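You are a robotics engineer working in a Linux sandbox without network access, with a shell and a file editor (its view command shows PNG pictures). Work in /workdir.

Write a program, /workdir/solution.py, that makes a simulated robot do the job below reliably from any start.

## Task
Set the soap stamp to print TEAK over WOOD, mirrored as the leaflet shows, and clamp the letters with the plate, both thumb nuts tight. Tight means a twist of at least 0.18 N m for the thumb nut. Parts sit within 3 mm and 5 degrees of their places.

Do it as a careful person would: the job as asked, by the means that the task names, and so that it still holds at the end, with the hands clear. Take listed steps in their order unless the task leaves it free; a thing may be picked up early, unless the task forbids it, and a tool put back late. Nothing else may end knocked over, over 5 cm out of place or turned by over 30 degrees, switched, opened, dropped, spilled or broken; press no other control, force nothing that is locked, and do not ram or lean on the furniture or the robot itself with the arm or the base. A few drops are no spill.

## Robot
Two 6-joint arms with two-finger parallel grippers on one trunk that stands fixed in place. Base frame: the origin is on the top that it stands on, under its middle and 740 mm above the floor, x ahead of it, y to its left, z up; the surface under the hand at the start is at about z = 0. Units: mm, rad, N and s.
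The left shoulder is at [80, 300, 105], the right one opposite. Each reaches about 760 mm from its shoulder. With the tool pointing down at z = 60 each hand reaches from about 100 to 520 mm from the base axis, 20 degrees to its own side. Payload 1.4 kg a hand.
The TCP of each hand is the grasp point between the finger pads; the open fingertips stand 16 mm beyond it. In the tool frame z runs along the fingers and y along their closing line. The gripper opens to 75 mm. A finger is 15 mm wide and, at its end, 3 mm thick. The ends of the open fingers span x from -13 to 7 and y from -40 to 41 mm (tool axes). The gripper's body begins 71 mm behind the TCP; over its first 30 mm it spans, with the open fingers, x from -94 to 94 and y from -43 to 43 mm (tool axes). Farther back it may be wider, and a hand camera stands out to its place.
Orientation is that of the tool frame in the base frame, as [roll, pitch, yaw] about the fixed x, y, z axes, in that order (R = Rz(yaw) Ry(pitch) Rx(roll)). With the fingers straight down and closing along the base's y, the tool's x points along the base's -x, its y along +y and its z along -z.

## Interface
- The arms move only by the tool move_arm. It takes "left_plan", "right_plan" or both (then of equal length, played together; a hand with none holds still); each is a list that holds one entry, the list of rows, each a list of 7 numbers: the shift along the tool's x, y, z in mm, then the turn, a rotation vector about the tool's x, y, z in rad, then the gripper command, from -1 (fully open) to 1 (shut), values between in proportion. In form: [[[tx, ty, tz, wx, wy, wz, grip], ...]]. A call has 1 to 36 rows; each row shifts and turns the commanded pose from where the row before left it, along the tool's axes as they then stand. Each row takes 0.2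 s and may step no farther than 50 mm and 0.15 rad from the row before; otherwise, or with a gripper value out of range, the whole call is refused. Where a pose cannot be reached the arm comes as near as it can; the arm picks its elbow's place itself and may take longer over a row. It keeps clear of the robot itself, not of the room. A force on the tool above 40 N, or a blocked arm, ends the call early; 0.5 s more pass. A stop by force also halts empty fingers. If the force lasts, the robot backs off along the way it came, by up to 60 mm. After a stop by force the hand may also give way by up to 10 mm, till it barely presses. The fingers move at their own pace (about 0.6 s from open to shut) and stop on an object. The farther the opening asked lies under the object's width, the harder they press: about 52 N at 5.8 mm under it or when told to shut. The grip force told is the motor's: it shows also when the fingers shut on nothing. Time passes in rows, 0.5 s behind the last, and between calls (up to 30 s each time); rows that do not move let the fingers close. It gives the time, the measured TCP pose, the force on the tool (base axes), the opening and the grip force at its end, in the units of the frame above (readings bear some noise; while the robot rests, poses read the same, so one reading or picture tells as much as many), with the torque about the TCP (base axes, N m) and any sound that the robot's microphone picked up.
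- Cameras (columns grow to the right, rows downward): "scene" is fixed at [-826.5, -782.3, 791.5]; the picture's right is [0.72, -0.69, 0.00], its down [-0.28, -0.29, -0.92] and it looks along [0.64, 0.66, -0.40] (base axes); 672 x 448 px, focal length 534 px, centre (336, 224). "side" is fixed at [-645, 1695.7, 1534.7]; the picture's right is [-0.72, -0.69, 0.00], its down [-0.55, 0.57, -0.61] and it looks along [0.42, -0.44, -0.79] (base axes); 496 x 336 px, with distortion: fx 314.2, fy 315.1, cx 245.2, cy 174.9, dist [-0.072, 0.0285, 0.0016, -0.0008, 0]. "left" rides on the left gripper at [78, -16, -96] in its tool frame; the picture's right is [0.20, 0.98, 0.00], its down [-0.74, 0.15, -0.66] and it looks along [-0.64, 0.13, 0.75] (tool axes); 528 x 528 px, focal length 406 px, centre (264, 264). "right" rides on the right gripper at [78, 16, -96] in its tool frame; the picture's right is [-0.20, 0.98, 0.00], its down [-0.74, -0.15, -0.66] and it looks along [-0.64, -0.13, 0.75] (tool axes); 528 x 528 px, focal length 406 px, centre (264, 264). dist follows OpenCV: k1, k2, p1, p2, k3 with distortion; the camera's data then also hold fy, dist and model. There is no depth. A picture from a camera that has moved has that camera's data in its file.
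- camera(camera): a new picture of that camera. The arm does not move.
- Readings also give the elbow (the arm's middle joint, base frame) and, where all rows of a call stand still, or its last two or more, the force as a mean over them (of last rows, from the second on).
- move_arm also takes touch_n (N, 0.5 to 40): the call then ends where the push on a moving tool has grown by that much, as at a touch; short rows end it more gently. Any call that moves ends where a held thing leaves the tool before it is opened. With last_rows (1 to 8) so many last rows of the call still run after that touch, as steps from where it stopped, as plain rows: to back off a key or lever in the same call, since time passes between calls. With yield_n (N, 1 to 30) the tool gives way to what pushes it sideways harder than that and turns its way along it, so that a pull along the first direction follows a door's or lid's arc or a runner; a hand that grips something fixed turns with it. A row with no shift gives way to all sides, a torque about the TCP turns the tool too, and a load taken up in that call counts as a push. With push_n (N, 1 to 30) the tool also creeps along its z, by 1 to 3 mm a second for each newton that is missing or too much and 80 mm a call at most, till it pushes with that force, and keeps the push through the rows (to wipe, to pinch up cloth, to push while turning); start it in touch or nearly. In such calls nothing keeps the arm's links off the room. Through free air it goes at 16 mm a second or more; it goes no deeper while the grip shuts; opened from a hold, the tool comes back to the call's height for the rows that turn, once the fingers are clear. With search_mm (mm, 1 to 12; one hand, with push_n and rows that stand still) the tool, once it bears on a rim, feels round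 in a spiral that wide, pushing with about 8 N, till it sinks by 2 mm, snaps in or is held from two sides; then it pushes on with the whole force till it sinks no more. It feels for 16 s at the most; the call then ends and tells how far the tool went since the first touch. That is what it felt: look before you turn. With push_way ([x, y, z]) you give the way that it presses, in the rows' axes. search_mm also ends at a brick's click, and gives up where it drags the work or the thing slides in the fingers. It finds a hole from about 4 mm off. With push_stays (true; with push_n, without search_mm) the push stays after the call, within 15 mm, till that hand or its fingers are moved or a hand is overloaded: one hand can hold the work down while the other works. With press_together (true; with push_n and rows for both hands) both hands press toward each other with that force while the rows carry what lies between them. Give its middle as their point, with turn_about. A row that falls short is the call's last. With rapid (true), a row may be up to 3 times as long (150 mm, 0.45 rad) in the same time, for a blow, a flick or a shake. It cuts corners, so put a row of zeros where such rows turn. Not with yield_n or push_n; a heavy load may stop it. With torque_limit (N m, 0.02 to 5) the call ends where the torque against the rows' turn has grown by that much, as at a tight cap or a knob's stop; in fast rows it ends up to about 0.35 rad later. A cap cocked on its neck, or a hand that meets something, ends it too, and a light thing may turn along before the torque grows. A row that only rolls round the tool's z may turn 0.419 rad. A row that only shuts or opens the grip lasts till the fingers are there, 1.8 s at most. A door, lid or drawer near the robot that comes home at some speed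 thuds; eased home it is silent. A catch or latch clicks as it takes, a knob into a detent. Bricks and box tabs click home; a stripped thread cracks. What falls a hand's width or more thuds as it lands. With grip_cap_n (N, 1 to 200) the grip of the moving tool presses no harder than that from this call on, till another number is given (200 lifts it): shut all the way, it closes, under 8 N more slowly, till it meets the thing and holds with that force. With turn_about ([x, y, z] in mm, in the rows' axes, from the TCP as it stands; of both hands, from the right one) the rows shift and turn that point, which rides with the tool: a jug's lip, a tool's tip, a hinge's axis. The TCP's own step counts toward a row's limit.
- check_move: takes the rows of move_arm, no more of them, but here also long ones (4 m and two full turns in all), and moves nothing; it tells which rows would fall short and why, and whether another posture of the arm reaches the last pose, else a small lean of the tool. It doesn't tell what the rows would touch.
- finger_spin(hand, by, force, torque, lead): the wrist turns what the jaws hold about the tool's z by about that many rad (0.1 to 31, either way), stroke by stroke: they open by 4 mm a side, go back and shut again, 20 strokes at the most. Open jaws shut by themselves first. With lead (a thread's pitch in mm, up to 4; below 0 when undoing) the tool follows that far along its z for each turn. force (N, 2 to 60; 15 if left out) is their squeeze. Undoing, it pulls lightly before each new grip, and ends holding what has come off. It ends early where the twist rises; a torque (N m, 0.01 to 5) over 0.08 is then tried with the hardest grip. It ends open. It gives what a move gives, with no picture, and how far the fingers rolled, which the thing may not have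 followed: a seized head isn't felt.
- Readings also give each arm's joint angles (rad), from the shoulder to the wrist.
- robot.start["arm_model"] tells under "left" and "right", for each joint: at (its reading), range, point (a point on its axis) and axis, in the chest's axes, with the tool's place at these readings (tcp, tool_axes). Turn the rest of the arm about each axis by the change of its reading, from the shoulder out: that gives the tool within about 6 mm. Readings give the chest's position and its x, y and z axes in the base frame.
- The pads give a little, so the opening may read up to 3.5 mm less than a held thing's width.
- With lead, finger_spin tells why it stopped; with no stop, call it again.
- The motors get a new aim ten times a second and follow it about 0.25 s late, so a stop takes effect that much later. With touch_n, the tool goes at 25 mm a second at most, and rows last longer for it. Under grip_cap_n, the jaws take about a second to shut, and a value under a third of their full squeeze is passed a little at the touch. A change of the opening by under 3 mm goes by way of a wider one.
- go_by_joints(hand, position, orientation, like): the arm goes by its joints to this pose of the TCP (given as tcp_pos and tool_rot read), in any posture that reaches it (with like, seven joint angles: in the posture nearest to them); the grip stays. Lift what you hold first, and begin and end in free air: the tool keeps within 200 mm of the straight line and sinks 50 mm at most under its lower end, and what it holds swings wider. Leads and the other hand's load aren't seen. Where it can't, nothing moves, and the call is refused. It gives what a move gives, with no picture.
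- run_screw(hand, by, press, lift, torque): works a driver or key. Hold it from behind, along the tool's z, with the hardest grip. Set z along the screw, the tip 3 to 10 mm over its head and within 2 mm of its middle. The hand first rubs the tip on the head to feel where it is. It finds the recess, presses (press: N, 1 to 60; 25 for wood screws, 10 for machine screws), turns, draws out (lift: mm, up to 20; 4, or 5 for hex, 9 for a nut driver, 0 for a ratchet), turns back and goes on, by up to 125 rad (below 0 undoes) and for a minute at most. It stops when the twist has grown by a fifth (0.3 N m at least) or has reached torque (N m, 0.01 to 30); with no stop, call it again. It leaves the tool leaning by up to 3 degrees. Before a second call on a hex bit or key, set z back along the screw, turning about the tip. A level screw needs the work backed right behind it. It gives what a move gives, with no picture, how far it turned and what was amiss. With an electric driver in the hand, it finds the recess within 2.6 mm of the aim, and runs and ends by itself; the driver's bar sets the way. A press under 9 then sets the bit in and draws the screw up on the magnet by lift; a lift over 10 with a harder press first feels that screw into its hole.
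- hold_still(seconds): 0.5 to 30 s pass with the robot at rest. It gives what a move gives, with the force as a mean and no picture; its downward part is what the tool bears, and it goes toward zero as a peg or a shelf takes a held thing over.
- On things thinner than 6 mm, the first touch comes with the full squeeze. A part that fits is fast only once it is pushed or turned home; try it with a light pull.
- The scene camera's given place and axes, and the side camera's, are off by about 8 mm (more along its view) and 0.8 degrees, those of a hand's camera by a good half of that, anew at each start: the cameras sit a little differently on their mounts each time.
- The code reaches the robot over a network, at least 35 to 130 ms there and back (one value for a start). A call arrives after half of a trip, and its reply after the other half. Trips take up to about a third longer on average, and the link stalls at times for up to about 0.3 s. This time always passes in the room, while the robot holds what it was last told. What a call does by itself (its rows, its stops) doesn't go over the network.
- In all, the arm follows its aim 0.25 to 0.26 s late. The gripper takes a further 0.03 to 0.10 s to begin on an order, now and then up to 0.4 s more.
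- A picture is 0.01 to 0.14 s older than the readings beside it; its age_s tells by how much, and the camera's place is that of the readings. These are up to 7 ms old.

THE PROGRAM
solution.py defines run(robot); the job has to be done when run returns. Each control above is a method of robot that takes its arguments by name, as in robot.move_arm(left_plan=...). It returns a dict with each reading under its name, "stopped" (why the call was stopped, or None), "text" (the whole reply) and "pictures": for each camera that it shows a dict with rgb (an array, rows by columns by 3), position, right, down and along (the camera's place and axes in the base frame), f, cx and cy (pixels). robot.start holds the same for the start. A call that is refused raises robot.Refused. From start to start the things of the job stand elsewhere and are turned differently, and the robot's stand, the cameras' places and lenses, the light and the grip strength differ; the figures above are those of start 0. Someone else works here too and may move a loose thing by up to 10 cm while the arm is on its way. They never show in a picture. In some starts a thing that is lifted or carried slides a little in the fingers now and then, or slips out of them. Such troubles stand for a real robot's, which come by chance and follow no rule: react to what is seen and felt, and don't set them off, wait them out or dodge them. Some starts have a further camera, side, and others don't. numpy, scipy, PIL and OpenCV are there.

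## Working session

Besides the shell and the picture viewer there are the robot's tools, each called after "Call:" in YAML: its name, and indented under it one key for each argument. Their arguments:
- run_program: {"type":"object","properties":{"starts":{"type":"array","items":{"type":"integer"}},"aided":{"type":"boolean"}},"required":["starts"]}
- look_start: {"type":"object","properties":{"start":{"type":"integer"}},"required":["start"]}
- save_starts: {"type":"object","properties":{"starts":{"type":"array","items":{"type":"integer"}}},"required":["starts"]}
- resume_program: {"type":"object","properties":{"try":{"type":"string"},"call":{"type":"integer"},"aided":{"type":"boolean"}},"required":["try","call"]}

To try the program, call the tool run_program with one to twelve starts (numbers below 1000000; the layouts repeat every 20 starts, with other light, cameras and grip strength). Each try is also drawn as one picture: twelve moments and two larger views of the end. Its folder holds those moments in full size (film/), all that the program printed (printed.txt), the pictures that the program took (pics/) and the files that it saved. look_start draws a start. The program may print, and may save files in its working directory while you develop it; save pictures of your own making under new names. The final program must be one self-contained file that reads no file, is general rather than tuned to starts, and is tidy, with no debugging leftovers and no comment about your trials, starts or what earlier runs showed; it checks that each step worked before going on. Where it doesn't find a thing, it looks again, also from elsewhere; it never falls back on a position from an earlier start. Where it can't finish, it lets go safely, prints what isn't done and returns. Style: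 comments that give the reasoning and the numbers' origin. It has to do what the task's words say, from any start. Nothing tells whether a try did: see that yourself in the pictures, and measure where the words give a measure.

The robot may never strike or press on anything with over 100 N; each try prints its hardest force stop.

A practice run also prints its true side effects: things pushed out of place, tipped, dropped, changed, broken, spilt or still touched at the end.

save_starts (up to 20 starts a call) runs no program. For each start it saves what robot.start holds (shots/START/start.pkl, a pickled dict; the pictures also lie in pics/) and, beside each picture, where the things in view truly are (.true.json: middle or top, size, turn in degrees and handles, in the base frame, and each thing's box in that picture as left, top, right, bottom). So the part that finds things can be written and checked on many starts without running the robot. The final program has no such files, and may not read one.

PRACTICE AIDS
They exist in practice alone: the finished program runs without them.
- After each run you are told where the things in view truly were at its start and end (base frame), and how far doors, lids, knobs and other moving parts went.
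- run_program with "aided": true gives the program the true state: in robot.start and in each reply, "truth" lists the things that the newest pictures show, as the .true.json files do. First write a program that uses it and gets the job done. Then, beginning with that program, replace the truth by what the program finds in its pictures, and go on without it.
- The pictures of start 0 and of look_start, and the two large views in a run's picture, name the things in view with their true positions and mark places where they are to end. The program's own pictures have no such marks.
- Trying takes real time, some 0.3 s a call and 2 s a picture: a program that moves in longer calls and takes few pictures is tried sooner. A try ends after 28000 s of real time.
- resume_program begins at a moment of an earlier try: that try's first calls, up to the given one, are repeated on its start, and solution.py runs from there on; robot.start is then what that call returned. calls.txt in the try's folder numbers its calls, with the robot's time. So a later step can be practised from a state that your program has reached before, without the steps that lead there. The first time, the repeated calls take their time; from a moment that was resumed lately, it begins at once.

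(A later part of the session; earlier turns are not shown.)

```bash
cd /workdir; cat src/h_plan.py
```

```text
# ----------------------------------------------------------------------------------------------
# Choosing grips, places to change the grip, and points of view
# ----------------------------------------------------------------------------------------------

STRAIGHT = 18.0         # mm that the hand comes straight along its fingers

# How the hand comes to a grip: turned off it by a skew, how wide open, and with what room to spare.
Approach = collections.namedtuple("Approach", "skew opening room")
# How a thing is to be taken; direct tells whether that grip can bring it to its goal.
Plan = collections.namedtuple("Plan", "arm grip approach direct")


class Grips:
    """The ways to hold a shape: poses of the tool in its frame, and how much each is disliked."""

    def __init__(self, shape, width, frames, pitches, places):
        """The fingers come down in one of the frames, closing along its y and pitched about that.

        The places are those of the pads' middle, as (aside, height); the first is the best.
        """
        self.shape, self.width, self.opening = shape, width, width + 13
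        self.points = hand_points(self.opening)
        pitches = sorted({sign * pitch for sign in (-1, 1) for pitch in pitches})
        choices = list(itertools.product(frames, pitches, places))
        self.places_each = len(places)
        self.dislike = np.array([abs(pitch) / 40 + np.abs(np.subtract(place, places[0])) @ (0.1, 0.2)
                                 for _, pitch, place in choices])
        self.poses = np.array([frame @ pose((aside, 0, height), turn(pitch * DEG * Y) @ DOWN) @ pose(-PAD)
                               for frame, pitch, (aside, height) in choices])
        if shape is BLOCK:
            self.poses = np.array([shifted(grip, min(self.too_near_foot(grip), 6) * Z) for grip in self.poses])
            self.dislike[[self.too_near_foot(grip) > 3 for grip in self.poses]] = np.inf
        self.standing = np.array([self.can_stand(grip) for grip in self.poses])
        # Where there is no room otherwise, the fingers come less wide, or askew, as a small part turns
        # into line when they close; at the last, their tips may brush the ground.
        skews = sorted(itertools.product((0, -15, 15, -25, 25, -34, 34), [0], (0, -22, 22)), key=norm)[1:] if width < 40 else []
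        self.approaches = [Approach(pose(), self.opening, 1.2), Approach(pose(), width + 7, 1.2)]
        self.approaches += [Approach(turn_about(PAD, np.array(skew) * DEG), width + 16, 1.2) for skew in skews]
        self.approaches += [Approach(pose(), width + 8, room) for room in (-1, -2.5)]

    def too_near_foot(self, grip):
        """Across its foot a block is wider than its body, so there the fingers are to keep 7.5 mm off the foot."""
        x, _, z = apply(grip, self.points[:, :3]).T
        gap = np.hypot(np.maximum(np.abs(x) - BODY / 2, 0), np.maximum(z - FOOT_TOP, 0)).min()
        return max(7.5 - gap, 0) * abs(grip[1, 1])

    def over_spot(self, grip, up=Z):
        """The tool's pose, over a spot, that lets the part come to rest with this side up.

        Tilted by over 40 degrees the hand's body would meet the ground. So the part may be let go
        on an edge, leaning by up to 0.7 of the angle at which it would topple the other way.
        """
        shape, rest = self.shape, self.shape.resting(up)
        axis = unit(np.cross((rest @ grip)[:3, 2], -Z))
        sole = np.split(shape.solids[0], 2)[0] - shape.middle
        toppling = np.arctan2((sole @ np.cross(axis, Z)).max(), -sole[0, 2]) if up[2] > 0.9 else 24 * DEG
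        lean = np.clip(np.arccos(np.clip(-grip[:3, 2] @ up, -1, 1)) - 38 * DEG, 0, 0.7 * toppling)
        return shape.grounded(pose(rotation=turn(axis * lean)) @ rest) @ grip

    def can_stand(self, grip):
        return grip[2, 2] < 0.2 and clearance(placed(self.over_spot(grip), self.points)) > 1.2

    def best_holds(self, arm, costs, count):
        """So many holds of least cost, as (arm, grip, cost), each with another turn of the tool."""
        best = costs.reshape(-1, self.places_each).argmin(1) + np.arange(0, len(costs), self.places_each)
        return [(arm, self.poses[i], costs[i]) for i in sorted(best, key=costs.item)[:count] if costs[i] < np.inf]


def spins(step, first=0):
    return [spun(pose(), yaw * DEG) for yaw in range(first, 360, step)]


# The tips go 12 mm down a block, 9 mm down a nut's wheel, across two of its flats, and 2.5 mm past
# the plate's underside, unless it lies on the board.
GRIPS = {BLOCK: Grips(BLOCK, BODY, spins(90), (0, 8, 16, 24, 34, 44, 50, 56, 62, 72, 84, 96, 110, 125, 140),
                      [(aside, 25) for aside in (0, -3, 3, -5.5, 5.5)] + [(aside, 17) for aside in (0, -4, 4)]),
         NUT: Grips(NUT, NUT_WIDTH, spins(30, 15), (0, 8, 16, 28, 40, 52, 66, 78, 90, 110, 140, 150),
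                    [(1.5, 12), (0, 6)]),
         PLATE: Grips(PLATE, PLATE_SIZE[1], spins(180), (0, 8, 16), [(0, 2.5), (-8, 2.5), (8, 2.5), (0, 6.5)])}
# A block that has fallen along a wall is taken by its ends, and laid where there is room.
ENDWISE = Grips(BLOCK, LETTER_TOP, [side @ pose(LETTER_TOP / 2 * Z, turn(np.pi / 2 * X)) @ half
                                    for side in spins(90) for half in spins(180)],
                (0, 8, 16, 24, 34, 44, 54), [(0, 0), (0, 3), (-4, 1), (4, 1)])


def kind_of_grip(shape, grip):
    return ENDWISE if shape is BLOCK and abs(grip[2, 1]) > 0.9 else GRIPS[shape]


def strain(arm, tools, ways):
    """Cost of coming near the joints' limits at these poses, or on the way in; infinite beyond them.

    Each of the ways makes the poses on the way from the poses at its end.
    """
    margin = np.min([arm.margin(tools)] + [arm.margin(way(tools)) for way in ways], axis=0)
    return np.where((margin > SAFE_MARGIN) & arm.keeps_off_robot(tools), 8 * np.maximum(0.2 - margin, 0), np.inf)


def drawn_back(tools):
    return tools @ pose(-STRAIGHT * Z)


def moved_by(offset):
    return lambda tools: pose(offset) @ tools


def crowding(room, points, tool, ways, needed=1.2):
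    """Cost of the hand's coming near other things at this pose or on the way in."""
    least = np.inf
    for there in [tool] + [way(tool) for way in ways]:
        least = min(least, room(placed(there, points)))
        if least < needed:
            return np.inf
    return 0.4 * max(0, 5 - least)


def turning_range(arm, tools, axis):
    """How far the wrist gets round an upright axis from these poses, and 9 mm lower: back, and clockwise."""
    step, ends = 2.5 * DEG, []
    for way in (-1, 1):
        turns = np.array([turn_about(axis, -way * i * step * Z) for i in range(1, 96)])
        free = np.isfinite(strain(arm, turns @ tools[..., None, :, :], [moved_by(-9 * Z)]))
        ends.append(way * step * np.cumprod(free, -1).sum(-1))
    return ends


class Goal:
    """Where a part is to end: frames that are as good as one another, and the way in to them."""

    def __init__(self, frames, ways, width, opening, steepest, dislike=lambda arm, tools: 0):
        self.frames, self.ways, self.opening, self.steepest = frames, ways, opening, steepest
        self.points = np.vstack([hand_points(width), hand_points(opening)])     # holding it, and letting go
        self.dislike = dislike      # any further cost of an arm's poses there

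    def costs(self, arm, room, grips):
        """For each of these grips, the cost of the best frame and which one that is."""
        tools = np.array(self.frames)[:, None] @ grips
        costs = strain(arm, tools, self.ways) + np.where(-grips[:, 2, 2] > np.cos(self.steepest), 0, np.inf)
        costs[np.isfinite(costs)] += self.dislike(arm, tools[np.isfinite(costs)])
        best = costs.argmin(0)
        costs = costs.min(0)
        for i in np.flatnonzero(np.isfinite(costs)):
            costs[i] += crowding(room, self.points, tools[best[i], i], self.ways)
        return costs, best


class Planner:
    """Plans one carry of a thing: to its goal, or to a spot from which that is nearer."""

    CHANGE = 3.0        # the cost of setting a thing down and taking it anew

    def __init__(self, arms, bench, thing, goal):
        self.arms, self.bench, self.thing, self.goal = arms, bench, thing, goal
        self.grips, self.room = GRIPS[thing.shape], bench.obstacles(thing)
        self.finals = {arm: goal.costs(arm, self.room, self.grips.poses)[0] + self.grips.dislike for arm in arms}

    def pick_costs(self, arm, grips, approach):
        frame = self.bench.settled(self.thing)
        tools, points = frame @ grips.poses @ approach.skew, hand_points(approach.opening)
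        if self.thing.in_place:     # the closing fingers are not to catch its neighbours
            points = np.vstack([points, hand_points(grips.width + 3)])
        costs = strain(arm, tools, [drawn_back]) + 0.5 * (1 + tools[:, 2, 2]) + np.where(tools[:, 2, 2] < -0.5, 0, np.inf)
        for i in np.flatnonzero(np.isfinite(costs)):
            costs[i] += crowding(self.room, points, tools[i], [drawn_back], approach.room)
        for side, bad in self.thing.bad_grips:
            alike = np.einsum("nij,ij->n", tools[:, :3, :3], bad[:3, :3]) > 2.9
            costs += 2.5 * alike * (side == arm.side and norm(bad[:3, 3] - frame[:3, 3]) < 50)
        # The more often it has failed, the more the choice is left to chance, so that it differs.
        failures = len(self.thing.bad_grips)
        return costs + np.random.default_rng(failures).uniform(0, 0.6 * failures, len(costs))

    def choose_grip(self):
        """A plan, or None where no hand can take the thing."""
        kinds = [self.grips] + [ENDWISE] * (self.thing.shape is BLOCK)
        # Any kind of grip is better than brushing the ground.
        for grips, approach in sorted(((grips, approach) for grips in kinds for approach in grips.approaches),
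                                      key=lambda choice: -choice[1].room):
            picks = {arm: self.pick_costs(arm, grips, approach) for arm in self.arms}
            totals = {arm: picks[arm] + (np.inf if grips is ENDWISE else self.finals[arm]) for arm in self.arms}
            arm = min(self.arms, key=lambda one: totals[one].min())
            if totals[arm].min() > self.CHANGE:
                cost, hold, _ = self.choose_spot([hold for one in self.arms
                                                  for hold in grips.best_holds(one, picks[one] + grips.dislike, 30)])
                if cost + self.CHANGE < totals[arm].min():
                    return Plan(*hold[:2], approach, False)
            if np.isfinite(totals[arm].min()):
                return Plan(arm, grips.poses[totals[arm].argmin()], approach, True)
        return None

    @staticmethod
    def onward(frames, holds):
        """For a thing at each of these frames, the cost of the best of these holds and the tool's pose in it."""
        if not holds:
            return np.full(len(frames), np.inf), frames
        costs = np.array([strain(arm, frames @ grip, [drawn_back]) + cost for arm, grip, cost in holds])
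        return costs.min(0), frames @ np.array([grip for _, grip, _ in holds])[costs.argmin(0)]

    def choose_spot(self, holds):
        """The least cost of setting the thing down from one of these holds, that hold, and the tool's pose."""
        best, grips, spots = (np.inf, None, None), self.grips, self.bench.free_spots(self.thing)
        if not (holds and len(spots)):
            return best
        held = kind_of_grip(self.thing.shape, holds[0][1])
        costs, next_tools = self.onward(spots, [hold for arm in self.arms for hold in grips.best_holds(arm, self.finals[arm], 6)])
        # Where the goal can't be reached from a spot, a spot near one from which it can is the next best.
        good = np.unique(spots[np.isfinite(costs), :3, 3], axis=0)
        remote = np.linalg.norm(spots[:, None, :3, 3] - good, axis=-1).min(1, initial=900) / 50
        endings = [(grips.over_spot(hold[1]), hold, np.minimum(costs, 3 * self.CHANGE + remote), costs, next_tools)
                   for hold in holds if held.can_stand(hold[1])]
        if not (self.thing.upright and endings):
            # It may also be laid on its side, turned so that a slanting grip can stand it up.
            sides = [up for up in grips.shape.ups if abs(up[2]) < 0.3]
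            nearest = [np.argmin(np.array(sides) @ grip[:3, 2]) for _, grip, _ in holds] if sides else []
            for i in set(nearest):
                lying = grips.shape.resting(sides[i])
                slanting = [0 if stands and clearance(placed(lying @ grip, grips.points)) > 2.5 else np.inf
                            for grip, stands in zip(grips.poses, grips.standing)] + grips.dislike
                costs, next_tools = self.onward(spots @ lying, [hold for arm in self.arms for hold in grips.best_holds(arm, slanting, 4)])
                endings += [(grips.over_spot(hold[1], sides[i]), hold, costs + 5 * self.CHANGE + remote, costs, next_tools)
                            for hold, side in zip(holds, nearest) if side == i]
        detour = np.linalg.norm(spots[:, :3, 3] - self.goal.frames[0][:3, 3], axis=1) / 400
        ways = [drawn_back, moved_by(15 * Z)]
        totals = np.array([cost + strain(arm, spots @ over_spot, ways) + rest + detour
                           for over_spot, (arm, _, cost), rest, _, _ in endings])
        # Crowding is slow to work out and only adds to the cost, so the cheapest are tried first.
        for flat in np.argsort(totals, axis=None)[:4000]:
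            if totals.flat[flat] >= best[0]:
                break
            (over_spot, hold, _, costs, next_tools), i = endings[flat // len(spots)], flat % len(spots)
            total = totals.flat[flat] + crowding(self.room, held.points, spots[i] @ over_spot, ways)
            if total + costs[i] < np.inf:
                total += crowding(self.room, grips.points, next_tools[i], [drawn_back])
            if total < best[0]:
                best = total, hold, spots[i] @ over_spot
        return best


# Poses of the tool that have the origin in view, a little under the fingertips in the picture.
VIEWS = {side: np.array([
    pose(rotation=turn(yaw * DEG * Z) @ turn(-tilt * DEG * Y) @ turn(lean * DEG * X) @ DOWN)
    @ pose(-MOUNT[side][:3, 3] - distance * np.array([-np.sin(24 * DEG), 0, np.cos(24 * DEG)]))
    for yaw in range(0, 360, 15) for tilt in (-30, -15, 0, 15, 30, 45) for lean in (-20, 0, 20)
    for distance in (200, 235, 280, 340)]) for side in HANDED}


def choose_view(arms, bench, point, earlier, slants, normal=Z, searching=False):
    """An arm and a pose for a look at a point: close, unlike the earlier poses, and within a range
    of degrees from the normal. Seen from straight above, a flat face may mirror the lamp.

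    In a search it is rather the pose that shows most of what has not been searched.
    """
    options = []
    for arm in arms:
        tools = pose(point) @ VIEWS[arm.side]
        cameras = tools @ inverse(arm.hand)
        rays = cameras[:, :3, 3] - point
        slant = np.degrees(np.arccos(np.clip(unit(rays) @ normal, -1, 1)))
        costs = (strain(arm, tools, []) + np.abs(slant - np.clip(slant, *slants)) / 8
                 + 0.25 * np.abs(arm.joints_for(tools) - arm.joints).max(1)
                 + np.where(tools[:, 2, 3] > TRAVEL_HEIGHT + 18, 0, np.inf))
        costs += -3 * newly_seen(arm, bench, cameras) if searching else np.linalg.norm(rays, axis=1) / 100
        for other in earlier:
            costs += 3 * np.exp(2.5 * (np.einsum("nij,ij->n", tools[:, :3, :3], other[:3, :3]) - 3)
                                - ((tools - other)[:, :3, 3] ** 2).sum(1) / 200 ** 2)
        options += [(costs[i], arm, tools[i]) for i in np.argsort(costs)[:150] if np.isfinite(costs[i])]
    room, points = bench.obstacles(), hand_points(FULL_OPENING)
    for _, arm, tool in sorted(options, key=lambda option: option[0]):
        if (room(placed(tool, points)) > 15
                and not bench.behind_leaflet((tool @ inverse(arm.hand))[:3, 3], point)[0]):
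            return arm, tool
    return None, None


def newly_seen(arm, bench, cameras):
    """For each pose of the camera, how many unsearched cells it shows, as a share of the most."""
    rays = cameras[:, None, :3, 3] - bench.cells[bench.wanting > 0]
    shot = arm.open_shot
    pixels = shot.project(np.eye(4), np.einsum("nci,nij->ncj", -rays, cameras[:, :3, :3]).reshape(-1, 3))
    shown = shot.look_up(shot.well_inside(shot.open_view()), pixels).reshape(rays.shape[:2])
    counts = (shown & plain_to_see(rays)).sum(1)
    return counts / max(counts.max(), 1)
```

```bash
cd /workdir; cat src/i_job.py
```

```text
# ----------------------------------------------------------------------------------------------
# Getting to know the bench, and taking and carrying things
# ----------------------------------------------------------------------------------------------

class Failure(Exception):
    """The job can't be finished."""


class Worker:
    """Both arms with their cameras: what every step of the job has in common."""

    def __init__(self, robot):
        self.robot, self.bench = robot, Bench()
        self.arms = [Arm(robot, side, self.bench) for side in ("right", "left")]
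        self.holder_views = []      # arm, joint readings and fit of each calibration picture
        self.search_poses = []

    def go(self, arm, tool):
        for other in self.arms:
            if other is not arm:
                other.park()
        arm.travel(tool)

    # Calibration

    def survey(self):
        """Looks round from near the arms' bases, as the leaflet and the wall may stand anywhere farther out."""
        shots = []
        for arm in self.arms:
            own = [arm.shoot()]
            for place in ((25, 240, 160), (50, 240, 160), (75, 240, 160), (65, 130, 140), (35, 130, 140), (5, 130, 140)):
                arm.travel(arm.facing(*place))
                own.append(arm.shoot())
            arm.hand, arm.open_shot = fit_fingers(own).frame, own[0]
            for shot in own:
                arm.place_camera(shot)
            # The fingers are of a neutral dark grey.
            fingers = cv2.erode(own[0].finger_mask(), np.ones((9, 9), np.uint8)) > 0
            arm.white = np.median([shot.raw[fingers].mean(0) for shot in own], axis=0)
            for shot in own:
                shot.balance(arm.white)
            shots += [(arm, shot) for shot in own]
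        score, holder = search_flat([shot for _, shot in shots], HOLDER, HOLDER_TOP, (350, 0), 350)[0]
        if score < 0.4:
            raise Failure("the holder is not to be seen")
        # The stamp faces the one who sets it.
        self.bench.set_holder(holder if holder[:2, 1] @ holder[:2, 3] > 0 else holder @ pose(rotation=turn(np.pi * Z)))
        for arm in self.arms[::-1]:
            shots += [(arm, shot) for shot in self.view_holder(arm)]
        self.bench.things.append(Thing(PLATE, self.bench.on_rests))
        self.bench.search_anew()
        for arm, shot in shots:
            arm.place_camera(shot)
            self.bench.take_in(shot, shot.open_view())
        dbg("survey", self)  #DBG

    def view_holder(self, arm):
        """Calibrates an arm on pictures of the holder from five unlike poses."""
        shots, poses, good = [], [], 0
        while good < 5 and len(poses) < 12:
            if self.face(self.bench.holder[:3, 3], poses, (15, 45), arms=[arm]) is None:
                continue
            shot = arm.shoot()
            shots.append(shot)
            guess = self.bench.holder
            if good < 2:
                guess = search_flat([shot], HOLDER, HOLDER_TOP, guess[:2, 3], 60)[0][1]
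                guess = guess @ pose(rotation=turn(np.pi * Z * (guess[:3, 1] @ self.bench.holder[:3, 1] < 0)))
            fit = fit_shape(shot, HOLDER, shot.seen_from_here(guess), weights(10, 10, 15, 0.06, 0.06, 0.07), 25, restarts=12)
            dbg("fit", "calib", shot, HOLDER, fit)  #DBG
            if fit.share > 0.75 and fit.matched > 80:
                good += 1
                self.holder_views.append((arm, shot.joints, fit))
                self.calibrate()
        if good < 2:
            raise Failure(f"the {arm.side} hand's camera does not make out the holder")
        return shots

    def calibrate(self):
        """Finds the joints' offsets and the holder's place that agree best with all its pictures."""
        spreads, usual = np.tile(ERROR_SPREADS, 2), np.tile(USUAL_ERRORS, 2)
        # Beside the fit's own error there is the play of the joints: 0.4 mm and 0.002 rad.
        play = np.diag(np.square([0.4] * 3 + [0.002] * 3))
        roots = [np.linalg.cholesky(np.linalg.inv(np.linalg.inv(fit.information + 1e-6 * np.eye(6)) + play)).T
                 for _, _, fit in self.holder_views]

        def misses(values):
            holder = lying_flat(*values[-3:-1], HOLDER_TOP, values[-1])
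            errors = dict(zip(self.arms, values[:-3].reshape(2, -1)))
            return np.concatenate([(values[:-3] - usual) / spreads] + [
                root @ difference(fit.frame, arm.hand @ inverse(arm.tool_at(joints, errors[arm])) @ holder)
                for root, (arm, joints, fit) in zip(roots, self.holder_views)])

        start = np.r_[self.arms[0].errors, self.arms[1].errors, self.bench.holder[:2, 3], yaw_of(self.bench.holder)]
        values = least_squares(misses, start, loss="soft_l1", f_scale=2, x_scale=np.r_[spreads, 10, 10, 0.04], max_nfev=25).x
        for arm, errors in zip(self.arms, values[:-3].reshape(2, -1)):
            arm.errors = errors
        self.bench.set_holder(lying_flat(*values[-3:-1], HOLDER_TOP, values[-1]))
        dbg("calib", self, misses(values))  #DBG

    # Looking

    def look(self, arm, target=None):
        """Takes a picture and brings the bench up to date. Returns whether it shows the target."""
        shot = arm.shoot()
        return self.bench.take_in(shot, self.view_past_load(arm, shot), target)

    @staticmethod
    def view_past_load(arm, shot):
        if arm.held is None:
            return shot.open_view()
        return shot.open_view([(shot.hand @ inverse(arm.grip), arm.held.shape)], 13)

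    def face(self, point, earlier, slants, arms=None, **wishes):
        """Brings an open hand's camera before a point, and returns that arm, if any gets there.

        The pose is unlike the earlier ones, and is added to them.
        """
        for _ in range(3):
            arm, tool = choose_view(arms or self.arms, self.bench, point, earlier, slants, **wishes)
            if arm is None:
                break
            earlier.append(tool)
            try:
                self.go(arm, tool)
            except Setback:
                continue
            if arm.width < FULL_OPENING - 5:
                arm.set_opening(FULL_OPENING)
            return arm
        earlier.append(np.eye(4))
        return None

    def look_at(self, thing):
        """Its face tells which part it is; how it lies is better seen from above."""
        normal = Z if thing.looks else unit(thing.frame[:3, 2] + 0.3 * Z)
        arm = self.face(thing.middle, thing.looks, (20, 32), normal=normal)
        return arm is not None and self.look(arm, thing)

    def search_further(self):
        """Looks at the nearest part of the bench that has not been searched. Returns whether there is any."""
        bench = self.bench
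        cells, wanted = bench.cells[bench.wanting > 0], bench.wanting.copy()
        if len(cells):
            point = cells[np.linalg.norm(cells - bench.last_loss, axis=1).argmin()]
            arm = self.face(point, self.search_poses, (20, 45), searching=True)
            # A part is at least as large as a cell, and the next search covers what this one skips.
            near = np.linalg.norm(bench.cells - point, axis=1) < (35 if arm else 70)
            if arm is not None:
                self.look(arm)
            bench.wanting -= near & (bench.wanting == wanted)
        return len(cells) > 0

    def seek(self, shape, letter=None):
        """A loose thing of that shape and letter. Reads doubtful letters, then searches the bench."""
        for _ in range(2):
            while True:
                things = self.bench.loose(shape)
                fitting = [thing for thing in things if thing.known and thing.letter == letter]
                if fitting:
                    # One that has fallen on the holder is in the way there.
                    return max(fitting, key=lambda thing: (self.bench.ground_at(thing.middle) > BOARD_TOP,
                                                           -len(thing.bad_grips), thing.upright, thing.worth))
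                doubtful = sorted((thing for thing in things if not thing.known), reverse=True,
                                  key=lambda thing: (thing.letter == letter, -len(thing.looks), thing.worth))
                unread = [thing for thing in doubtful if len(thing.looks) < 2 + thing.upright]
                # A lying block is stood up to be read; one that seems to bear another letter only at the last.
                lying = [thing for thing in doubtful if not thing.upright and thing.worth > 0.0015]
                likely = [thing for thing in lying if thing.letter == letter or thing.lead < 2 * SURE]
                if unread:
                    self.look_at(unread[0])
                elif likely:
                    return likely[0]
                elif not self.search_further():
                    break
            if lying:
                return lying[0]
            self.bench.search_anew(self.bench.last_loss)
        raise Failure("the next part is not to be found")

    # Taking and setting down

    def plan_for(self, thing, goal):
        plan = Planner(self.arms, self.bench, thing, goal).choose_grip()
        dbg("plan", thing, plan)  #DBG
        if plan is None:
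            self.look_at(thing)
            raise Setback("no hand can take it")
        return plan

    def take(self, thing, plan, letter=None):
        """Closes in on a thing, looking anew at each stage since it may be moved meanwhile, and takes it."""
        arm, grip, opening = plan.arm, plan.grip @ plan.approach.skew, plan.approach.opening
        planned = thing.frame
        # Drawn back along its fingers, the hand has the thing in view however it is tilted.
        room, points = self.bench.obstacles(), hand_points(FULL_OPENING)
        lookouts = [planned @ grip @ pose(-back * Z) for back in (65, 50, 35)]
        lookouts = [tool for tool in lookouts if arm.margin(tool) > SAFE_MARGIN and crowding(room, points, tool, []) < 1]
        try:
            self.go(arm, (lookouts + [planned @ grip @ pose(-STRAIGHT * Z)])[0])
        except Setback:
            thing.bad_grips.append((arm.side, planned @ grip))
            raise
        for stage in range(4):
            if not self.look(arm, thing):
                thing.worth = 0.0
                if thing in self.bench.things:
                    thing.bad_grips.append((arm.side, planned @ grip))
                    if not self.look_at(thing) and len(thing.bad_grips) > 2 and thing in self.bench.things:
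                        self.bench.things.remove(thing)
                raise Setback("it is not where it was")
            if thing.shape is BLOCK and not thing.upright and planned[:3, 0] @ thing.frame[:3, 0] < 0:
                # Its letter now reads the other way round, which is all the same for standing it up.
                half = spun(pose(), np.pi)
                planned, grip, plan = planned @ half, half @ grip, plan._replace(grip=half @ plan.grip)
            change = difference(planned, thing.frame)
            dbg("take", thing, change)  #DBG
            if norm(change[:3]) > 25 or norm(change[3:]) > 0.3 or thing.known and thing.letter != letter:
                raise Setback("it lies otherwise than it seemed to")
            ready = drawn_back(thing.frame @ grip)
            if stage and norm(difference(arm.tool, ready)[:3]) < 5:
                break
            arm.order_opening(opening)
            arm.travel(ready, opening)
        if self.bench.obstacles(thing)(placed(self.bench.settled(thing) @ grip, hand_points(opening))) < plan.approach.room - 1.2:
            raise Setback("there is no room for the fingers")
        self.grasp(thing, plan)

    def grasp(self, thing, plan):
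        """Grips and lifts a thing before which the hand stands ready."""
        arm, goal = plan.arm, thing.frame @ plan.grip @ plan.approach.skew
        arm.glide(goal @ pose(-12 * Z), goal, pace=5)
        miss = difference(arm.tool, goal)
        if norm(miss[:3]) < 4:
            arm.set_opening(0)
        dbg("grip", arm, miss)  #DBG
        if not arm.closed_on(kind_of_grip(thing.shape, plan.grip).width):
            thing.bad_grips.append((arm.side, goal))
            self.let_go(arm, plan.approach.opening + 4)
            raise Setback("the fingers did not close on it")
        arm.held = thing
        arm.grip = arm.first_grip = plan.grip @ inverse(goal) @ arm.tool
        self.bench.things.remove(thing)
        arm.lift(12)
        self.check_hold(arm, arm.shoot())

    def measure_hold(self, arm, shot, loose=1):
        """Measures how the thing lies in the fingers, where it may slide by about loose mm. Returns whether it is seen."""
        shape = arm.held.shape
        guess = shot.hand @ inverse(arm.grip)
        # Its like would be taken for a part of it, and the letters stand out of the plate's windows.
        view = shot.open_view([(shot.seen_from_here(thing.frame), thing.shape)
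                               for thing in self.bench.things if thing.shape in (shape, BLOCK)])
        if shape is not PLATE:
            view |= shot.open_view() & (cv2.erode(shot.cover([(guess, shape)], 1), np.ones((7, 7), np.uint8)) > 0)
        # The pads fix it along their closing line and against turning about any other line.
        to_tool = np.kron(np.eye(2), arm.grip[:3, :3].T)
        trust = to_tool.T @ weights(1.5 * loose, 1.0, 1.0 * loose, 0.02, 0.03 * loose, 0.02) @ to_tool
        # It may have stayed put, moved a little, or slipped down. A fit for the one ends on other edges
        # if the other is true, so all are tried. The farther it has moved, the better it has to match.
        best, best_score = None, 0
        for slip, reach, restarts in ((0, 2, 0), (0, 8, 3), (5, 8, 3)):
            start = shot.seen_from_here(shifted(shot.camera @ guess, -slip * Z))
            fit = fit_shape(shot, shape, start, trust, reach * loose, view, restarts * loose)
            strayed, moved = (norm(apply(frame, shape.middle) - apply(fit.frame, shape.middle)) for frame in (start, guess))
            score = fit.share - 0.04 * strayed / loose - 0.015 * slip
            credible = fit.matched > 50 or (fit.share > 0.4 if moved < 2.5 else fit.share > 0.6 and fit.matched > 18)
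            dbg("fit", "hold%d%d" % (slip, reach), shot, shape, fit, guess) if not credible else None  #DBG
            if credible and score > best_score:
                best, best_score = fit, score
            if best_score > 0.85:
                break
        if best is not None:
            dbg("fit", "hold", shot, shape, best, guess)  #DBG
            arm.grip = inverse(best.frame) @ shot.hand
        return best is not None

    def check_hold(self, arm, shot, strictly=False):
        """Strictly, it is not enough that the fingers feel the thing."""
        if arm.dropped:
            raise Setback("it has slipped out of the fingers")
        if not (self.measure_hold(arm, shot) or self.measure_hold(arm, shot, 5)) and strictly:
            raise Setback("it is not seen in the fingers")

    def let_go(self, arm, opening):
        """Opens the fingers where they are and draws them back."""
        if arm.held is not None:
            arm.held.frame, arm.held.worth = arm.load, 0.002
            self.bench.things.append(arm.held)
            arm.held = None
        arm.set_opening(opening)
        back = drawn_back(arm.tool)
        arm.glide(back if arm.margin(back) > 0 else shifted(arm.tool, 10 * Z))

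    def set_down(self, arm, goal):
        """Sets what the hand holds on a free spot, chosen with the next grip in mind."""
        thing, opening = arm.held, kind_of_grip(arm.held.shape, arm.grip).opening
        for _ in range(4):
            tool = Planner(self.arms, self.bench, thing, goal).choose_spot([(arm, arm.grip, 0.0)])[2]
            if tool is None:
                break
            grip, spot = arm.grip, tool @ inverse(arm.grip)
            ground = apply(spot, thing.shape.corners)[:, 2].min()
            thing.bad_spots.append(spot[:3, 3])
            self.go(arm, shifted(tool, 15 * Z))
            shot = arm.shoot()
            self.check_hold(arm, shot)
            self.bench.take_in(shot, self.view_past_load(arm, shot))
            tool = shifted(tool, (ground - apply(tool @ inverse(arm.grip), thing.shape.corners)[:, 2].min()) * Z)
            free = crowding(self.bench.obstacles(), arm.outline(opening), shifted(tool, 4 * Z), [], 0)
            if norm(difference(grip, arm.grip)[3:]) < 0.1 and np.isfinite(free):
                # The arm gives about 0.6 mm for each newton, so it needs no stop on the force.
                arm.glide(shifted(tool, 8 * Z), shifted(tool, -4 * Z), pace=3, pressing=True)
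                dbg("down", arm, tool)  #DBG
                arm.glide(shifted(arm.tool, -0.5 * Z), pace=4, pressing=True)
                self.let_go(arm, opening + 4)
                # From an edge it drops onto a face.
                standing = lying_flat(*thing.frame[:2, 3], ground, yaw_of(thing.frame))
                thing.frame = standing if thing.frame[2, 2] > 0.5 else thing.shape.levelled(thing.frame)
                thing.looks, thing.bad_grips, thing.bad_spots = [], [], []
                return
        raise Setback("there is no free spot to set a part down")

    def fetch(self, shape, goal, letter=None):
        """Returns an arm that holds such a thing in a grip that can bring it to the goal."""
        for _ in range(5):
            thing = self.seek(shape, letter)
            plan = self.plan_for(thing, goal)
            self.take(thing, plan, letter)
            if plan.direct and thing.known:
                return plan.arm
            self.set_down(plan.arm, goal)
        raise Setback("it does not come to lie well in the hand")

    def persist(self, step, goal, *arguments):
        """Tries a step till it works. After a setback the hands are emptied, so that it can begin anew."""
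        for _ in range(12):
            try:
                for arm in self.arms:
                    self.empty(arm, goal)
                return step(goal, *arguments)
            except Setback as setback:
                trouble = setback
                dbg("note", "SETBACK", setback)  #DBG
        raise Failure(trouble)

    def empty(self, arm, goal):
        if arm.dropped:
            arm.held = None
            self.bench.search_anew(arm.tool[:3, 3])
        if arm.held is not None:
            self.set_down(arm, goal)

    def withdraw(self):
        """Lets go of anything still held, low over what is under it, and brings the hands clear."""
        for arm in self.arms:
            with contextlib.suppress(Setback):
                if arm.held is not None and not arm.dropped:
                    lowest = apply(arm.load, arm.held.shape.corners)[:, 2].min()
                    lower = shifted(arm.tool, (self.bench.ground_at(arm.tool[:3, 3]) - lowest - 2) * Z)
                    arm.send(arm.rows_through([forward(arm.side, arm.joints_for(lower))], 5), touch_n=6)
                    self.let_go(arm, arm.width + 12)
            try:
                arm.park()
            except Setback:
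                arm.held = None
                arm.lift(60)
```

```bash
cd /workdir; cat src/j_steps.py
```

```text
# ----------------------------------------------------------------------------------------------
# The steps of the leaflet
# ----------------------------------------------------------------------------------------------

class Pocket:
    """A letter's place in the holder. All its frames are given in the holder's frame.

    The arms come to rest up to 1.5 mm off, but a pocket leaves 0.4 mm on each side of a foot. So
    a block goes in leaning: its lowest corner is put well inside the pocket, and slid into the
    pocket's corner. It leans away from the letters that are set, and by no more than lets the
    foot go all the way down.
    """

    LEAN = 7.5 * DEG
    # Places of the lowest corner count inwards from the pocket's corner. The next letter stands
    # 3.5 mm off, and the holder's top goes on for 8.6 mm beside the row.
    INSIDE, BESIDE = np.array([3, 3.8, 0]), np.array([0, -4.5, 0])
    # Each try takes the pocket to lie a little elsewhere, as the same error would stop it again.
    SHIFTS = np.array([(0, 0, 0), (1.5, 1.5, 0), (3.5, 3.5, 0), (-2, -2, 0), (3, 0, 0), (0, 3, 0), (0, 0, 0)])

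    def __init__(self, letter, x, y):
        self.letter, self.seat = letter, pose((x, y, -POCKET_DEPTH))
        self.outwards = np.array([-1, np.sign(y), 0])
        self.corner = np.array([x, y, 0]) + self.outwards * np.r_[POCKET_SIZE, 0] / 2
        self.foot_corner = self.outwards * (BODY, FOOT, 0) / 2
        self.halves = [0, np.pi] if letter == "O" else [0]
        self.block = None       # what was left here

    def leaning(self, inside, height, lean=LEAN):
        """A block's frame with its lowest corner so far inside the pocket's corner, at that height."""
        return (pose(self.corner - inside * self.outwards + height * Z, turn(lean * np.cross(Z, self.outwards)))
                @ pose(-self.foot_corner))

    def verdict(self, shot, holder):
        """1 if the picture has the letter where it belongs, -1 if it hasn't, 0 if it can't tell.

        Seen from over 24 degrees aside, a block that has not sunk in shows its letter 3 mm off.
        There a letter matches by 0.4 at most, and in its right place mostly by 0.6 or more. At
        such a slant a letter with fewer strokes may match better by 0.2.
        """
        frame = shot.seen_from_here(holder @ self.seat)
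        scores = read_letter(shot, frame, shot.open_view())
        steepness = unit(inverse(frame)[:3, 3] - BODY_TOP * Z)[2]
        if not scores.any() or not np.cos(56 * DEG) < steepness < np.cos(24 * DEG):
            return 0
        score = scores[LETTERS.index(self.letter), 0]
        dbg("note", "   letter", self.letter, score, scores.max())  #DBG
        return -1 if score < max(0.45, scores.max() - 0.22) else int(score > max(0.6, scores.max() - 0.1))


class Guesses:
    """How far a part must lie from where it was seen to belong (x, y, yaw), learnt from each try."""

    def __init__(self, *spreads):
        draws = np.random.default_rng(0).normal(size=(3000, 3)) * 1.8
        self.offsets, self.odds = draws * spreads, np.exp(-np.sqrt(1 + (draws ** 2).sum(1)) * 1.5)

    def learn(self, offset, play, passed):
        near = np.exp(-0.5 * (((self.offsets - offset) / play) ** 2).sum(1))
        self.odds *= 0.02 + near if passed else 1 - 0.85 * near

    @property
    def best(self):
        return self.offsets[self.odds.argmax()]


class Job(Worker):
    """Each step takes the goal of its part first, and raises Setback unless it has checked its work."""

    def __init__(self, robot):
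        super().__init__(robot)
        self.pockets = [Pocket(*slot) for slot in SLOTS]

    def see_holder(self, arm, shot):
        """The holder's frame as this picture has it, with the arm's present error in it; or None."""
        covering = [(shot.seen_from_here(thing.frame), thing.shape) for thing in self.bench.things]
        covering += [(shot.hand @ inverse(arm.grip), arm.held.shape)] if arm.held else []
        guess = shot.seen_from_here(self.bench.holder)
        fit = fit_shape(shot, HOLDER, guess, weights(2, 2, 2, 0.012, 0.012, 0.012), 14, shot.open_view(covering), restarts=6)
        dbg("fit", "holder", shot, HOLDER, fit, guess)  #DBG
        return shot.camera @ fit.frame if fit.share > 0.55 and fit.matched > 24 else None

    def hover(self, arm, goal):
        """Brings the part over its goal. Returns which of the goal's frames, and the holder as seen from there."""
        choice = goal.costs(arm, self.bench.obstacles(), arm.grip[None])[1][0]
        self.go(arm, goal.ways[-1](goal.frames[choice] @ arm.grip))
        shot = arm.shoot()
        self.check_hold(arm, shot, strictly=True)
        if arm.slid:
            raise Setback("it has slid too far in the fingers")
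        holder = self.see_holder(arm, shot)
        return choice, self.bench.holder if holder is None else holder

    def leave_in_place(self, arm, opening, frame):
        thing = arm.held
        arm.relax()
        self.let_go(arm, opening)
        thing.frame, thing.in_place = self.bench.holder @ frame, True
        return thing

    def views_of_holder(self, point, first=None):
        """Pictures of a place on the holder from unlike poses, each with the holder's frame in it."""
        poses = []
        for arm in [first] * (first is not None) + [None] * 4:
            arm = arm or self.face(apply(self.bench.holder, point), poses, (32, 46))
            if arm is not None:
                shot = arm.shoot()
                holder = self.see_holder(arm, shot)
                if holder is not None:
                    yield shot, holder

    # The letters

    def letter_goal(self, pocket):
        holder = self.bench.holder
        # The block comes down beside its pocket, on the side where no letter stands yet.
        frame = holder @ pocket.leaning(0, -5)
        ways = [lambda tools: holder @ pocket.seat @ inverse(frame) @ tools,
                *(moved_by(holder[:3, :3] @ (4 * Z - place * pocket.outwards)) for place in (pocket.INSIDE, pocket.BESIDE)),
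                moved_by(15 * Z - 5 * holder[:3, 0])]
        return Goal([spun(frame, half) for half in pocket.halves], ways, BODY, BODY + 7, 26 * DEG)

    def set_letter(self, goal, pocket):
        arm = None
        if pocket.block is None:
            arm = self.fetch(BLOCK, goal, pocket.letter)
            for shift in pocket.SHIFTS:
                choice, holder = self.hover(arm, goal)
                if self.insert(arm, pocket, holder, pocket.halves[choice], shift):
                    break
                arm.lift(12)
            else:
                raise Setback("it does not go into its pocket")
            pocket.block = self.leave_in_place(arm, goal.opening, pocket.seat)
            arm.lift(30)
        if self.misplaced([pocket], arm):
            self.take_out(goal, pocket)
            raise Setback("it does not stand right in its pocket")

    @staticmethod
    def insert(arm, pocket, holder, half, shift):
        """Feels the block's foot into its pocket. Returns whether it has sunk in."""

        def tool(inside, height, lean=pocket.LEAN):
            """The block is straightened only as far as the wrist gets."""
            tools = np.array([spun(holder @ pocket.leaning(inside, height, more), half) @ arm.grip
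                              for more in np.linspace(lean, pocket.LEAN, 6)])
            return tools[np.argmax(arm.margin(tools) > 0.005)]

        def corner():
            """How far inside the lowest corner is, and how high."""
            return (apply(inverse(holder) @ spun(arm.load, half), pocket.foot_corner) - pocket.corner) * (Z - pocket.outwards)

        def tell(what):  #DBG
            dbg("note", "   ", what, corner(), "f", holder[:3, :3].T @ arm.force)  #DBG

        arm.glide(tool(pocket.BESIDE, 5), pace=5)
        tell("over")  #DBG
        for depth in np.arange(1, -12, -2.5):
            top = corner()[2]
            if top > 9:
                raise Setback("something is in its way")
            arm.glide(tool(pocket.BESIDE, depth), pace=2.5, pressing=True)
            tell("top")  #DBG
            if top - corner()[2] < 1:
                break
        # Pressed so, the top reads 1.5 mm low. The rest is mostly the picture's error along its line of sight.
        top, sight = corner()[2], apply(inverse(holder) @ arm.tool, inverse(arm.hand)[:3, 3]) - pocket.corner
        holder = holder @ pose(top * Z + 0.7 * (top + 1.5) * (sight / sight[2] - Z) - shift * pocket.outwards)
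        # The sole meets the pocket's far rims when its corner is 2 mm deep. In free air the arm trails by 2 mm at most.
        arm.glide(tool(corner(), 3.5), tool(pocket.INSIDE, 3.5), pace=3, pressing=True)
        arm.glide(tool(pocket.INSIDE, -4.6), pace=2.5, pressing=True)
        tell("touch")  #DBG
        level = corner()[2]
        for beyond in (3.5, 5.5):
            # Pressed hard while it slides, the block would turn in the fingers, or stick short of the corner.
            arm.glide(tool(pocket.INSIDE / 2, level - 0.2), tool(-beyond, level - 1.2), pace=1.5, pressing=True)
            tell("slid")  #DBG
            if arm.force[2] > 1:
                level += min(0.4 * arm.force[2], 1.5)       # the arm gives by 0.6 mm for each newton
                arm.glide(tool(-beyond, level - 1.2), pace=1, pressing=True)
                tell("eased")  #DBG
            arm.glide(tool(0.5 - beyond, level - 4), tool(2.5 - beyond, -POCKET_DEPTH - 4, pocket.LEAN / 3),
                      pace=1.5, pressing=True)
            tell("down")  #DBG
            # Held up by a rim, the corner reads 4 mm deep at most.
            if corner()[2] < -5.3:
                # Left leaning it could jam. The pocket's middle is 0.4 mm inside, and the arm trails.
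                arm.glide(tool(corner() + 0.8, corner()[2] - 2.5, 0), pace=1.5, pressing=True)
                tell("straight")  #DBG
                return True
            dbg("stuck", arm, holder)  #DBG
            arm.glide(tool(pocket.INSIDE / 2, level + 0.5), pace=2, pressing=True)
        return False

    def misplaced(self, pockets, arm=None):
        """The pockets against whose letter two more pictures speak than for it. One more for it settles it too."""
        tally = dict.fromkeys(pockets, 0)
        for pocket in pockets:
            views = self.views_of_holder(apply(pocket.seat, BODY_TOP * Z), arm)
            while -2 < tally[pocket] < 1 and (view := next(views, None)):
                for other in pockets:
                    tally[other] += other.verdict(*view) if tally[other] < 1 else 0
        return [pocket for pocket in pockets if tally[pocket] <= -2]

    def take_out(self, goal, pocket):
        """Sets aside what was left in a pocket, to be read anew. Among the others it can't be made
        out, so it is taken where it was left, at a height between the pocket's floor and its rim."""
        block, pocket.block = pocket.block, None
        if block is None:
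            return
        block.frame, block.bad_grips = shifted(block.frame, POCKET_DEPTH / 2 * Z), []
        for _ in range(3):
            if block in self.bench.things:
                with contextlib.suppress(Setback):
                    plan = self.plan_for(block, goal)
                    plan.arm.set_opening(plan.approach.opening)
                    self.go(plan.arm, drawn_back(block.frame @ plan.grip @ plan.approach.skew))
                    self.grasp(block, plan)
        if block in self.bench.things:      # it has fallen over
            self.bench.things.remove(block)
            self.bench.search_anew(block.middle)
        block.in_place = False
        block.votes *= 0.9 * SURE / max(block.lead, SURE)
        for arm in self.arms:
            self.empty(arm, goal)

    # The plate

    def plate_goal(self):
        # The fingertips stand 2.5 mm under the plate, and so meet the holder first.
        return Goal([spun(shifted(self.bench.holder, 5 * Z), half) for half in (0, np.pi)], [moved_by(35 * Z)],
                    PLATE_SIZE[1], PLATE_SIZE[1] + 8, 20 * DEG)

    def set_plate(self, goal):
        plate = self.seek(PLATE)
        plan = self.plan_for(plate, goal)
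        arm, grip = plan.arm, plan.grip
        # The plate will hide the holder. So the hand first looks at it from where it is to come back to.
        half = (0, np.pi)[arm.margin(np.array(goal.frames) @ grip).argmax()]
        self.go(arm, arm.tool_at(arm.raised(arm.joints_for(spun(self.bench.holder, half) @ grip), arm.outline(), 90)[-1]))
        arm.set_opening(FULL_OPENING)
        holder = self.see_holder(arm, arm.shoot())
        holder = spun(self.bench.holder if holder is None else holder, half)
        self.take(plate, plan)
        self.go(arm, shifted(holder, 36 * Z) @ arm.grip)
        self.feel_down(arm, lying_flat(*holder[:3, 3], yaw_of(holder)))
        self.leave_in_place(arm, goal.opening, pose(PLATE_SEAT * Z))
        arm.lift(40)
        for shot, holder in self.views_of_holder(np.zeros(3), arm):
            seat = shot.seen_from_here(shifted(holder, PLATE_SEAT * Z))
            view = shot.open_view([(shot.seen_from_here(thing.frame), BLOCK) for thing in self.bench.all(BLOCK)])
            fit = fit_shape(shot, PLATE, seat, weights(1, 1, 4, 0.03, 0.03, 0.01), 8, view, restarts=4)
            dbg("fit", "seated", shot, PLATE, fit, seat)  #DBG
            # Caught on a stud or on the letters, an end of it would be 14 mm higher.
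            if fit.share > 0.55 and np.abs(apply(inverse(seat) @ fit.frame, PLATE.corners) - PLATE.corners).max() < 6:
                return
        plate.in_place = False
        raise Setback("it does not lie flat on the letters' feet")

    def feel_down(self, arm, holder):
        """Lowers the plate over the letters and then the studs, by steps of 3 mm: about 6 N at most.

        Where it doesn't sink, it is lifted a little and tried at the likeliest place that is left.
        """
        guesses, passed, offset = Guesses(0.8, 0.8, 0.25 * DEG), False, np.zeros(3)
        over_letters, over_studs = np.array([1.2, 0.65, 0.8 * DEG]), np.array([0.55, 0.55, 0.35 * DEG])

        def measure():
            there = inverse(holder) @ arm.load
            return np.r_[there[:2, 3], yaw_of(there)], there[2, 3] + abs(there[2, 0]) * STUD_X

        def tool(offset, height):
            return holder @ lying_flat(*offset[:2], height, offset[2]) @ arm.grip

        self.check_hold(arm, arm.shoot(), strictly=True)
        arm.glide(tool(offset, 29.5), pace=3)
        for _ in range(60):
            _, before = measure()
            arm.glide(tool(offset, apply(inverse(holder), arm.load[:3, 3])[2] - 3), pace=2, pressing=True)
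            if before < STUD_TOP + 3:       # where only one end bears, the plate tips in the fingers
                self.measure_hold(arm, arm.shoot())
            at, height = measure()
            dbg("note", "   feel", at * (1, 1, 1 / DEG), height, "f", holder[:3, :3].T @ arm.force)  #DBG
            if height < 8:
                arm.glide(tool(at, 2), pace=2, pressing=True)
                return
            if not passed and height < 21:
                passed = True
                guesses.learn(at, over_letters, True)
                offset = guesses.best
            if before - height < 1.2:
                guesses.learn(at, over_studs if passed else over_letters, False)
                offset = guesses.best
                arm.glide(tool(at, height + 1.8), tool(offset, height + 1.8), tool(offset, height + 0.8), pace=2, pressing=True)
        arm.glide(tool(at, 36), pace=3)
        raise Setback("it does not go down over the letters and studs")

    # The thumb nuts

    def nut_goal(self, side):
        top = self.bench.holder @ pose((side * STUD_X, 0, STUD_TOP))

        def dislike(arm, tools):
            """A stroke has to be a flat long, with 5 degrees to spare, and long ones are fewer.
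            Only from beyond the holder's end does the camera see that end past the plate."""
            back, forth = turning_range(arm, tools, top[:3, 3])
            flats = (forth - back - 4.9 * DEG) // FLAT
            return np.where(flats > 0, 3 / np.maximum(flats, 1), np.inf) + 0.7 * (1 - side * tools[:, :3, 0] @ top[:3, 0])

        return Goal([spun(top, flat * FLAT) for flat in range(12)], [moved_by(22 * Z)], NUT_WIDTH, NUT_OPENING,
                    4 * DEG, dislike)

    def set_nut(self, goal, side):
        arm = self.fetch(NUT, goal)
        for spread in (0.6, 0.9, 1.3):
            choice, holder = self.hover(arm, goal)
            top = lying_flat(*apply(holder, (side * STUD_X, 0, STUD_TOP)), yaw_of(goal.frames[choice]))
            if self.find_stud(arm, top, Guesses(spread, spread, 0)):
                break
            arm.lift(10)
        else:
            raise Setback("it does not find the stud")
        turned = self.wind(arm, NUT_TURNS * 1.5)
        # Tight over 2.5 mm too early, it is cocked on the thread; never tight, it has not taken hold.
        if not NUT_TURNS - 5 * np.pi < turned < NUT_TURNS * 1.5:
            self.wind(arm, -min(turned, NUT_TURNS) - np.pi)
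            arm.lift(12)
            raise Setback("it does not run down the thread")
        self.leave_in_place(arm, NUT_OPENING, pose((side * STUD_X, 0, PLATE_SEAT + PLATE_SIZE[2])))

    @staticmethod
    def find_stud(arm, top, guesses):
        """Taps the nut on the stud's end till it sinks on, which is by 2 mm. Dragged, it would turn in the fingers."""

        def tap(offset, depth):
            here = apply(inverse(top), arm.load[:3, 3])
            clear = max(here[2], depth + 6)
            arm.glide(*[top @ pose(point) @ arm.grip for point in ((*here[:2], clear), (*offset, clear))], pace=3)
            arm.glide(top @ pose((*offset, depth)) @ arm.grip, pace=2, pressing=True)
            return apply(inverse(top), arm.load[:3, 3])

        # Well off the middle the collar surely lands on the stud, which tells the height of its end.
        touches = [tap((4.5, 0), -4.5)[2]]
        for _ in range(22):
            at = tap(guesses.best[:2], max(touches[-3:]) - 3.6)
            dbg("note", "   stud", touches[-1], at, "f", arm.force)  #DBG
            if at[2] < np.median(touches[-3:]) - 1.25:
                return True
            touches.append(at[2])
            guesses.learn(np.r_[at[:2], 0], np.array([0.5, 0.5, 1]), False)
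        return False

    def wind(self, arm, angle):
        """Turns the nut stroke by stroke, by that angle (clockwise) or till it is tight. Returns how far."""
        axis, start, sense = arm.load[:3, 3], arm.tool, np.sign(angle)

        def tool(spin, sink=0.0):
            return shifted(turn_about(axis, -sense * spin * Z) @ start, -sink * Z)

        def stroke(end, pressed, **options):
            sink = sense * min(turned, NUT_TURNS) * THREAD / (2 * np.pi) + pressed
            spins = np.linspace(at, end, 2 + int(abs(end - at) / 0.1))[1:]
            return arm.glide(*[tool(spin, sink) for spin in spins], **options)

        # A stroke is so many flats long, so that the fingers meet two flats again, and keeps off the wrist's limits.
        back, forth = sorted(sense * end for end in turning_range(arm, start, axis))
        length = FLAT * max((forth - back) // FLAT, 1)
        last = max((back + forth + length) / 2, 0)
        first = last - length
        at, turned = 0.0, 0.0
        for _ in range(130):
            if at > last - 0.05:
                arm.set_opening(NUT_OPENING)
                stroke(first, 0, pace=42, torque_limit=2)
                arm.set_opening(0)
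                at = first
                if not arm.closed_on(NUT_WIDTH):
                    arm.held = None
                    self.let_go(arm, NUT_OPENING)
                    self.bench.search_anew(axis)
                    raise Setback("the nut has fallen off the stud")
            # Till the thread has taken hold, the nut is pressed down. The hand stops a quarter of a
            # second late, so the last turn is made slowly.
            slow = sense > 0 and turned > NUT_TURNS - 0.9
            end = last if slow or sense < 0 else min(last, at + NUT_TURNS - 0.6 - turned)
            stopped = stroke(end, 2 * (sense > 0 and turned < 5), pace=18 if slow else 42, pressing=True,
                             torque_limit=TIGHT if sense > 0 else 1.5)
            tight = stopped and sense > 0 and self.stands_twist(arm)
            now = min(np.linspace(at, end, 300), key=lambda spin: norm(difference(tool(spin), arm.tool)[3:]))
            at, turned = now, turned + now - at
            dbg("note", "   stroke", turned, stopped, arm.width, arm.torque)  #DBG
            if tight or turned > abs(angle):
                return turned
        raise Failure("a thumb nut does not turn")

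    @staticmethod
    def stands_twist(arm):
        """Whether the nut holds the wrist back by 2 degrees, which takes 0.24 N m. Turning freely it trails by under 1."""
        arm.aim = arm.reading       # after a stop on the torque, that is the command
        arm.send([[0, 0, 0, 0, 0, DEG, arm.order]] * 4 + [[0] * 6 + [arm.order]] * 2, pressing=True)
        dbg("note", "   twist", difference(arm.reading, arm.aim) * (1, 1, 1, 57.3, 57.3, 57.3), arm.torque, arm.force, arm.width)  #DBG
        return difference(arm.reading, arm.aim)[5] > 2 * DEG

    # The whole

    def work(self):
        self.survey()
        dbg("state", self, "survey")  #DBG
        to_set = self.pockets
        for _ in range(3):
            for pocket in to_set:
                self.persist(self.set_letter, self.letter_goal(pocket), pocket)
            dbg("state", self, "letters")  #DBG
            wrong = self.misplaced(self.pockets)
            if not wrong:
                break
            # A block can't lean in between two others, so the later ones come out too.
            to_set = self.pockets[self.pockets.index(wrong[0]):]
            for pocket in to_set[::-1]:
                self.persist(self.take_out, self.letter_goal(pocket), pocket)
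        else:
            raise Failure("the letters do not stay in their pockets")
        self.persist(self.set_plate, self.plate_goal())
        dbg("state", self, "plate")  #DBG
        for side in (-1, 1):
            self.persist(self.set_nut, self.nut_goal(side), side)

    def undone(self):
        in_place = [thing.shape for thing in self.bench.things if thing.in_place]
        return ([f"letter {pocket.letter}" for pocket in self.pockets if pocket.block is None]
                + ["plate"] * (PLATE not in in_place) + ["thumb nut"] * (2 - in_place.count(NUT)))


def run(robot):
    job = Job(robot)
    try:
        job.work()
    except (Failure, Setback) as trouble:
        print(f"Not done: {', '.join(job.undone())}. The first of these failed, as {trouble}.")
    job.withdraw()
```

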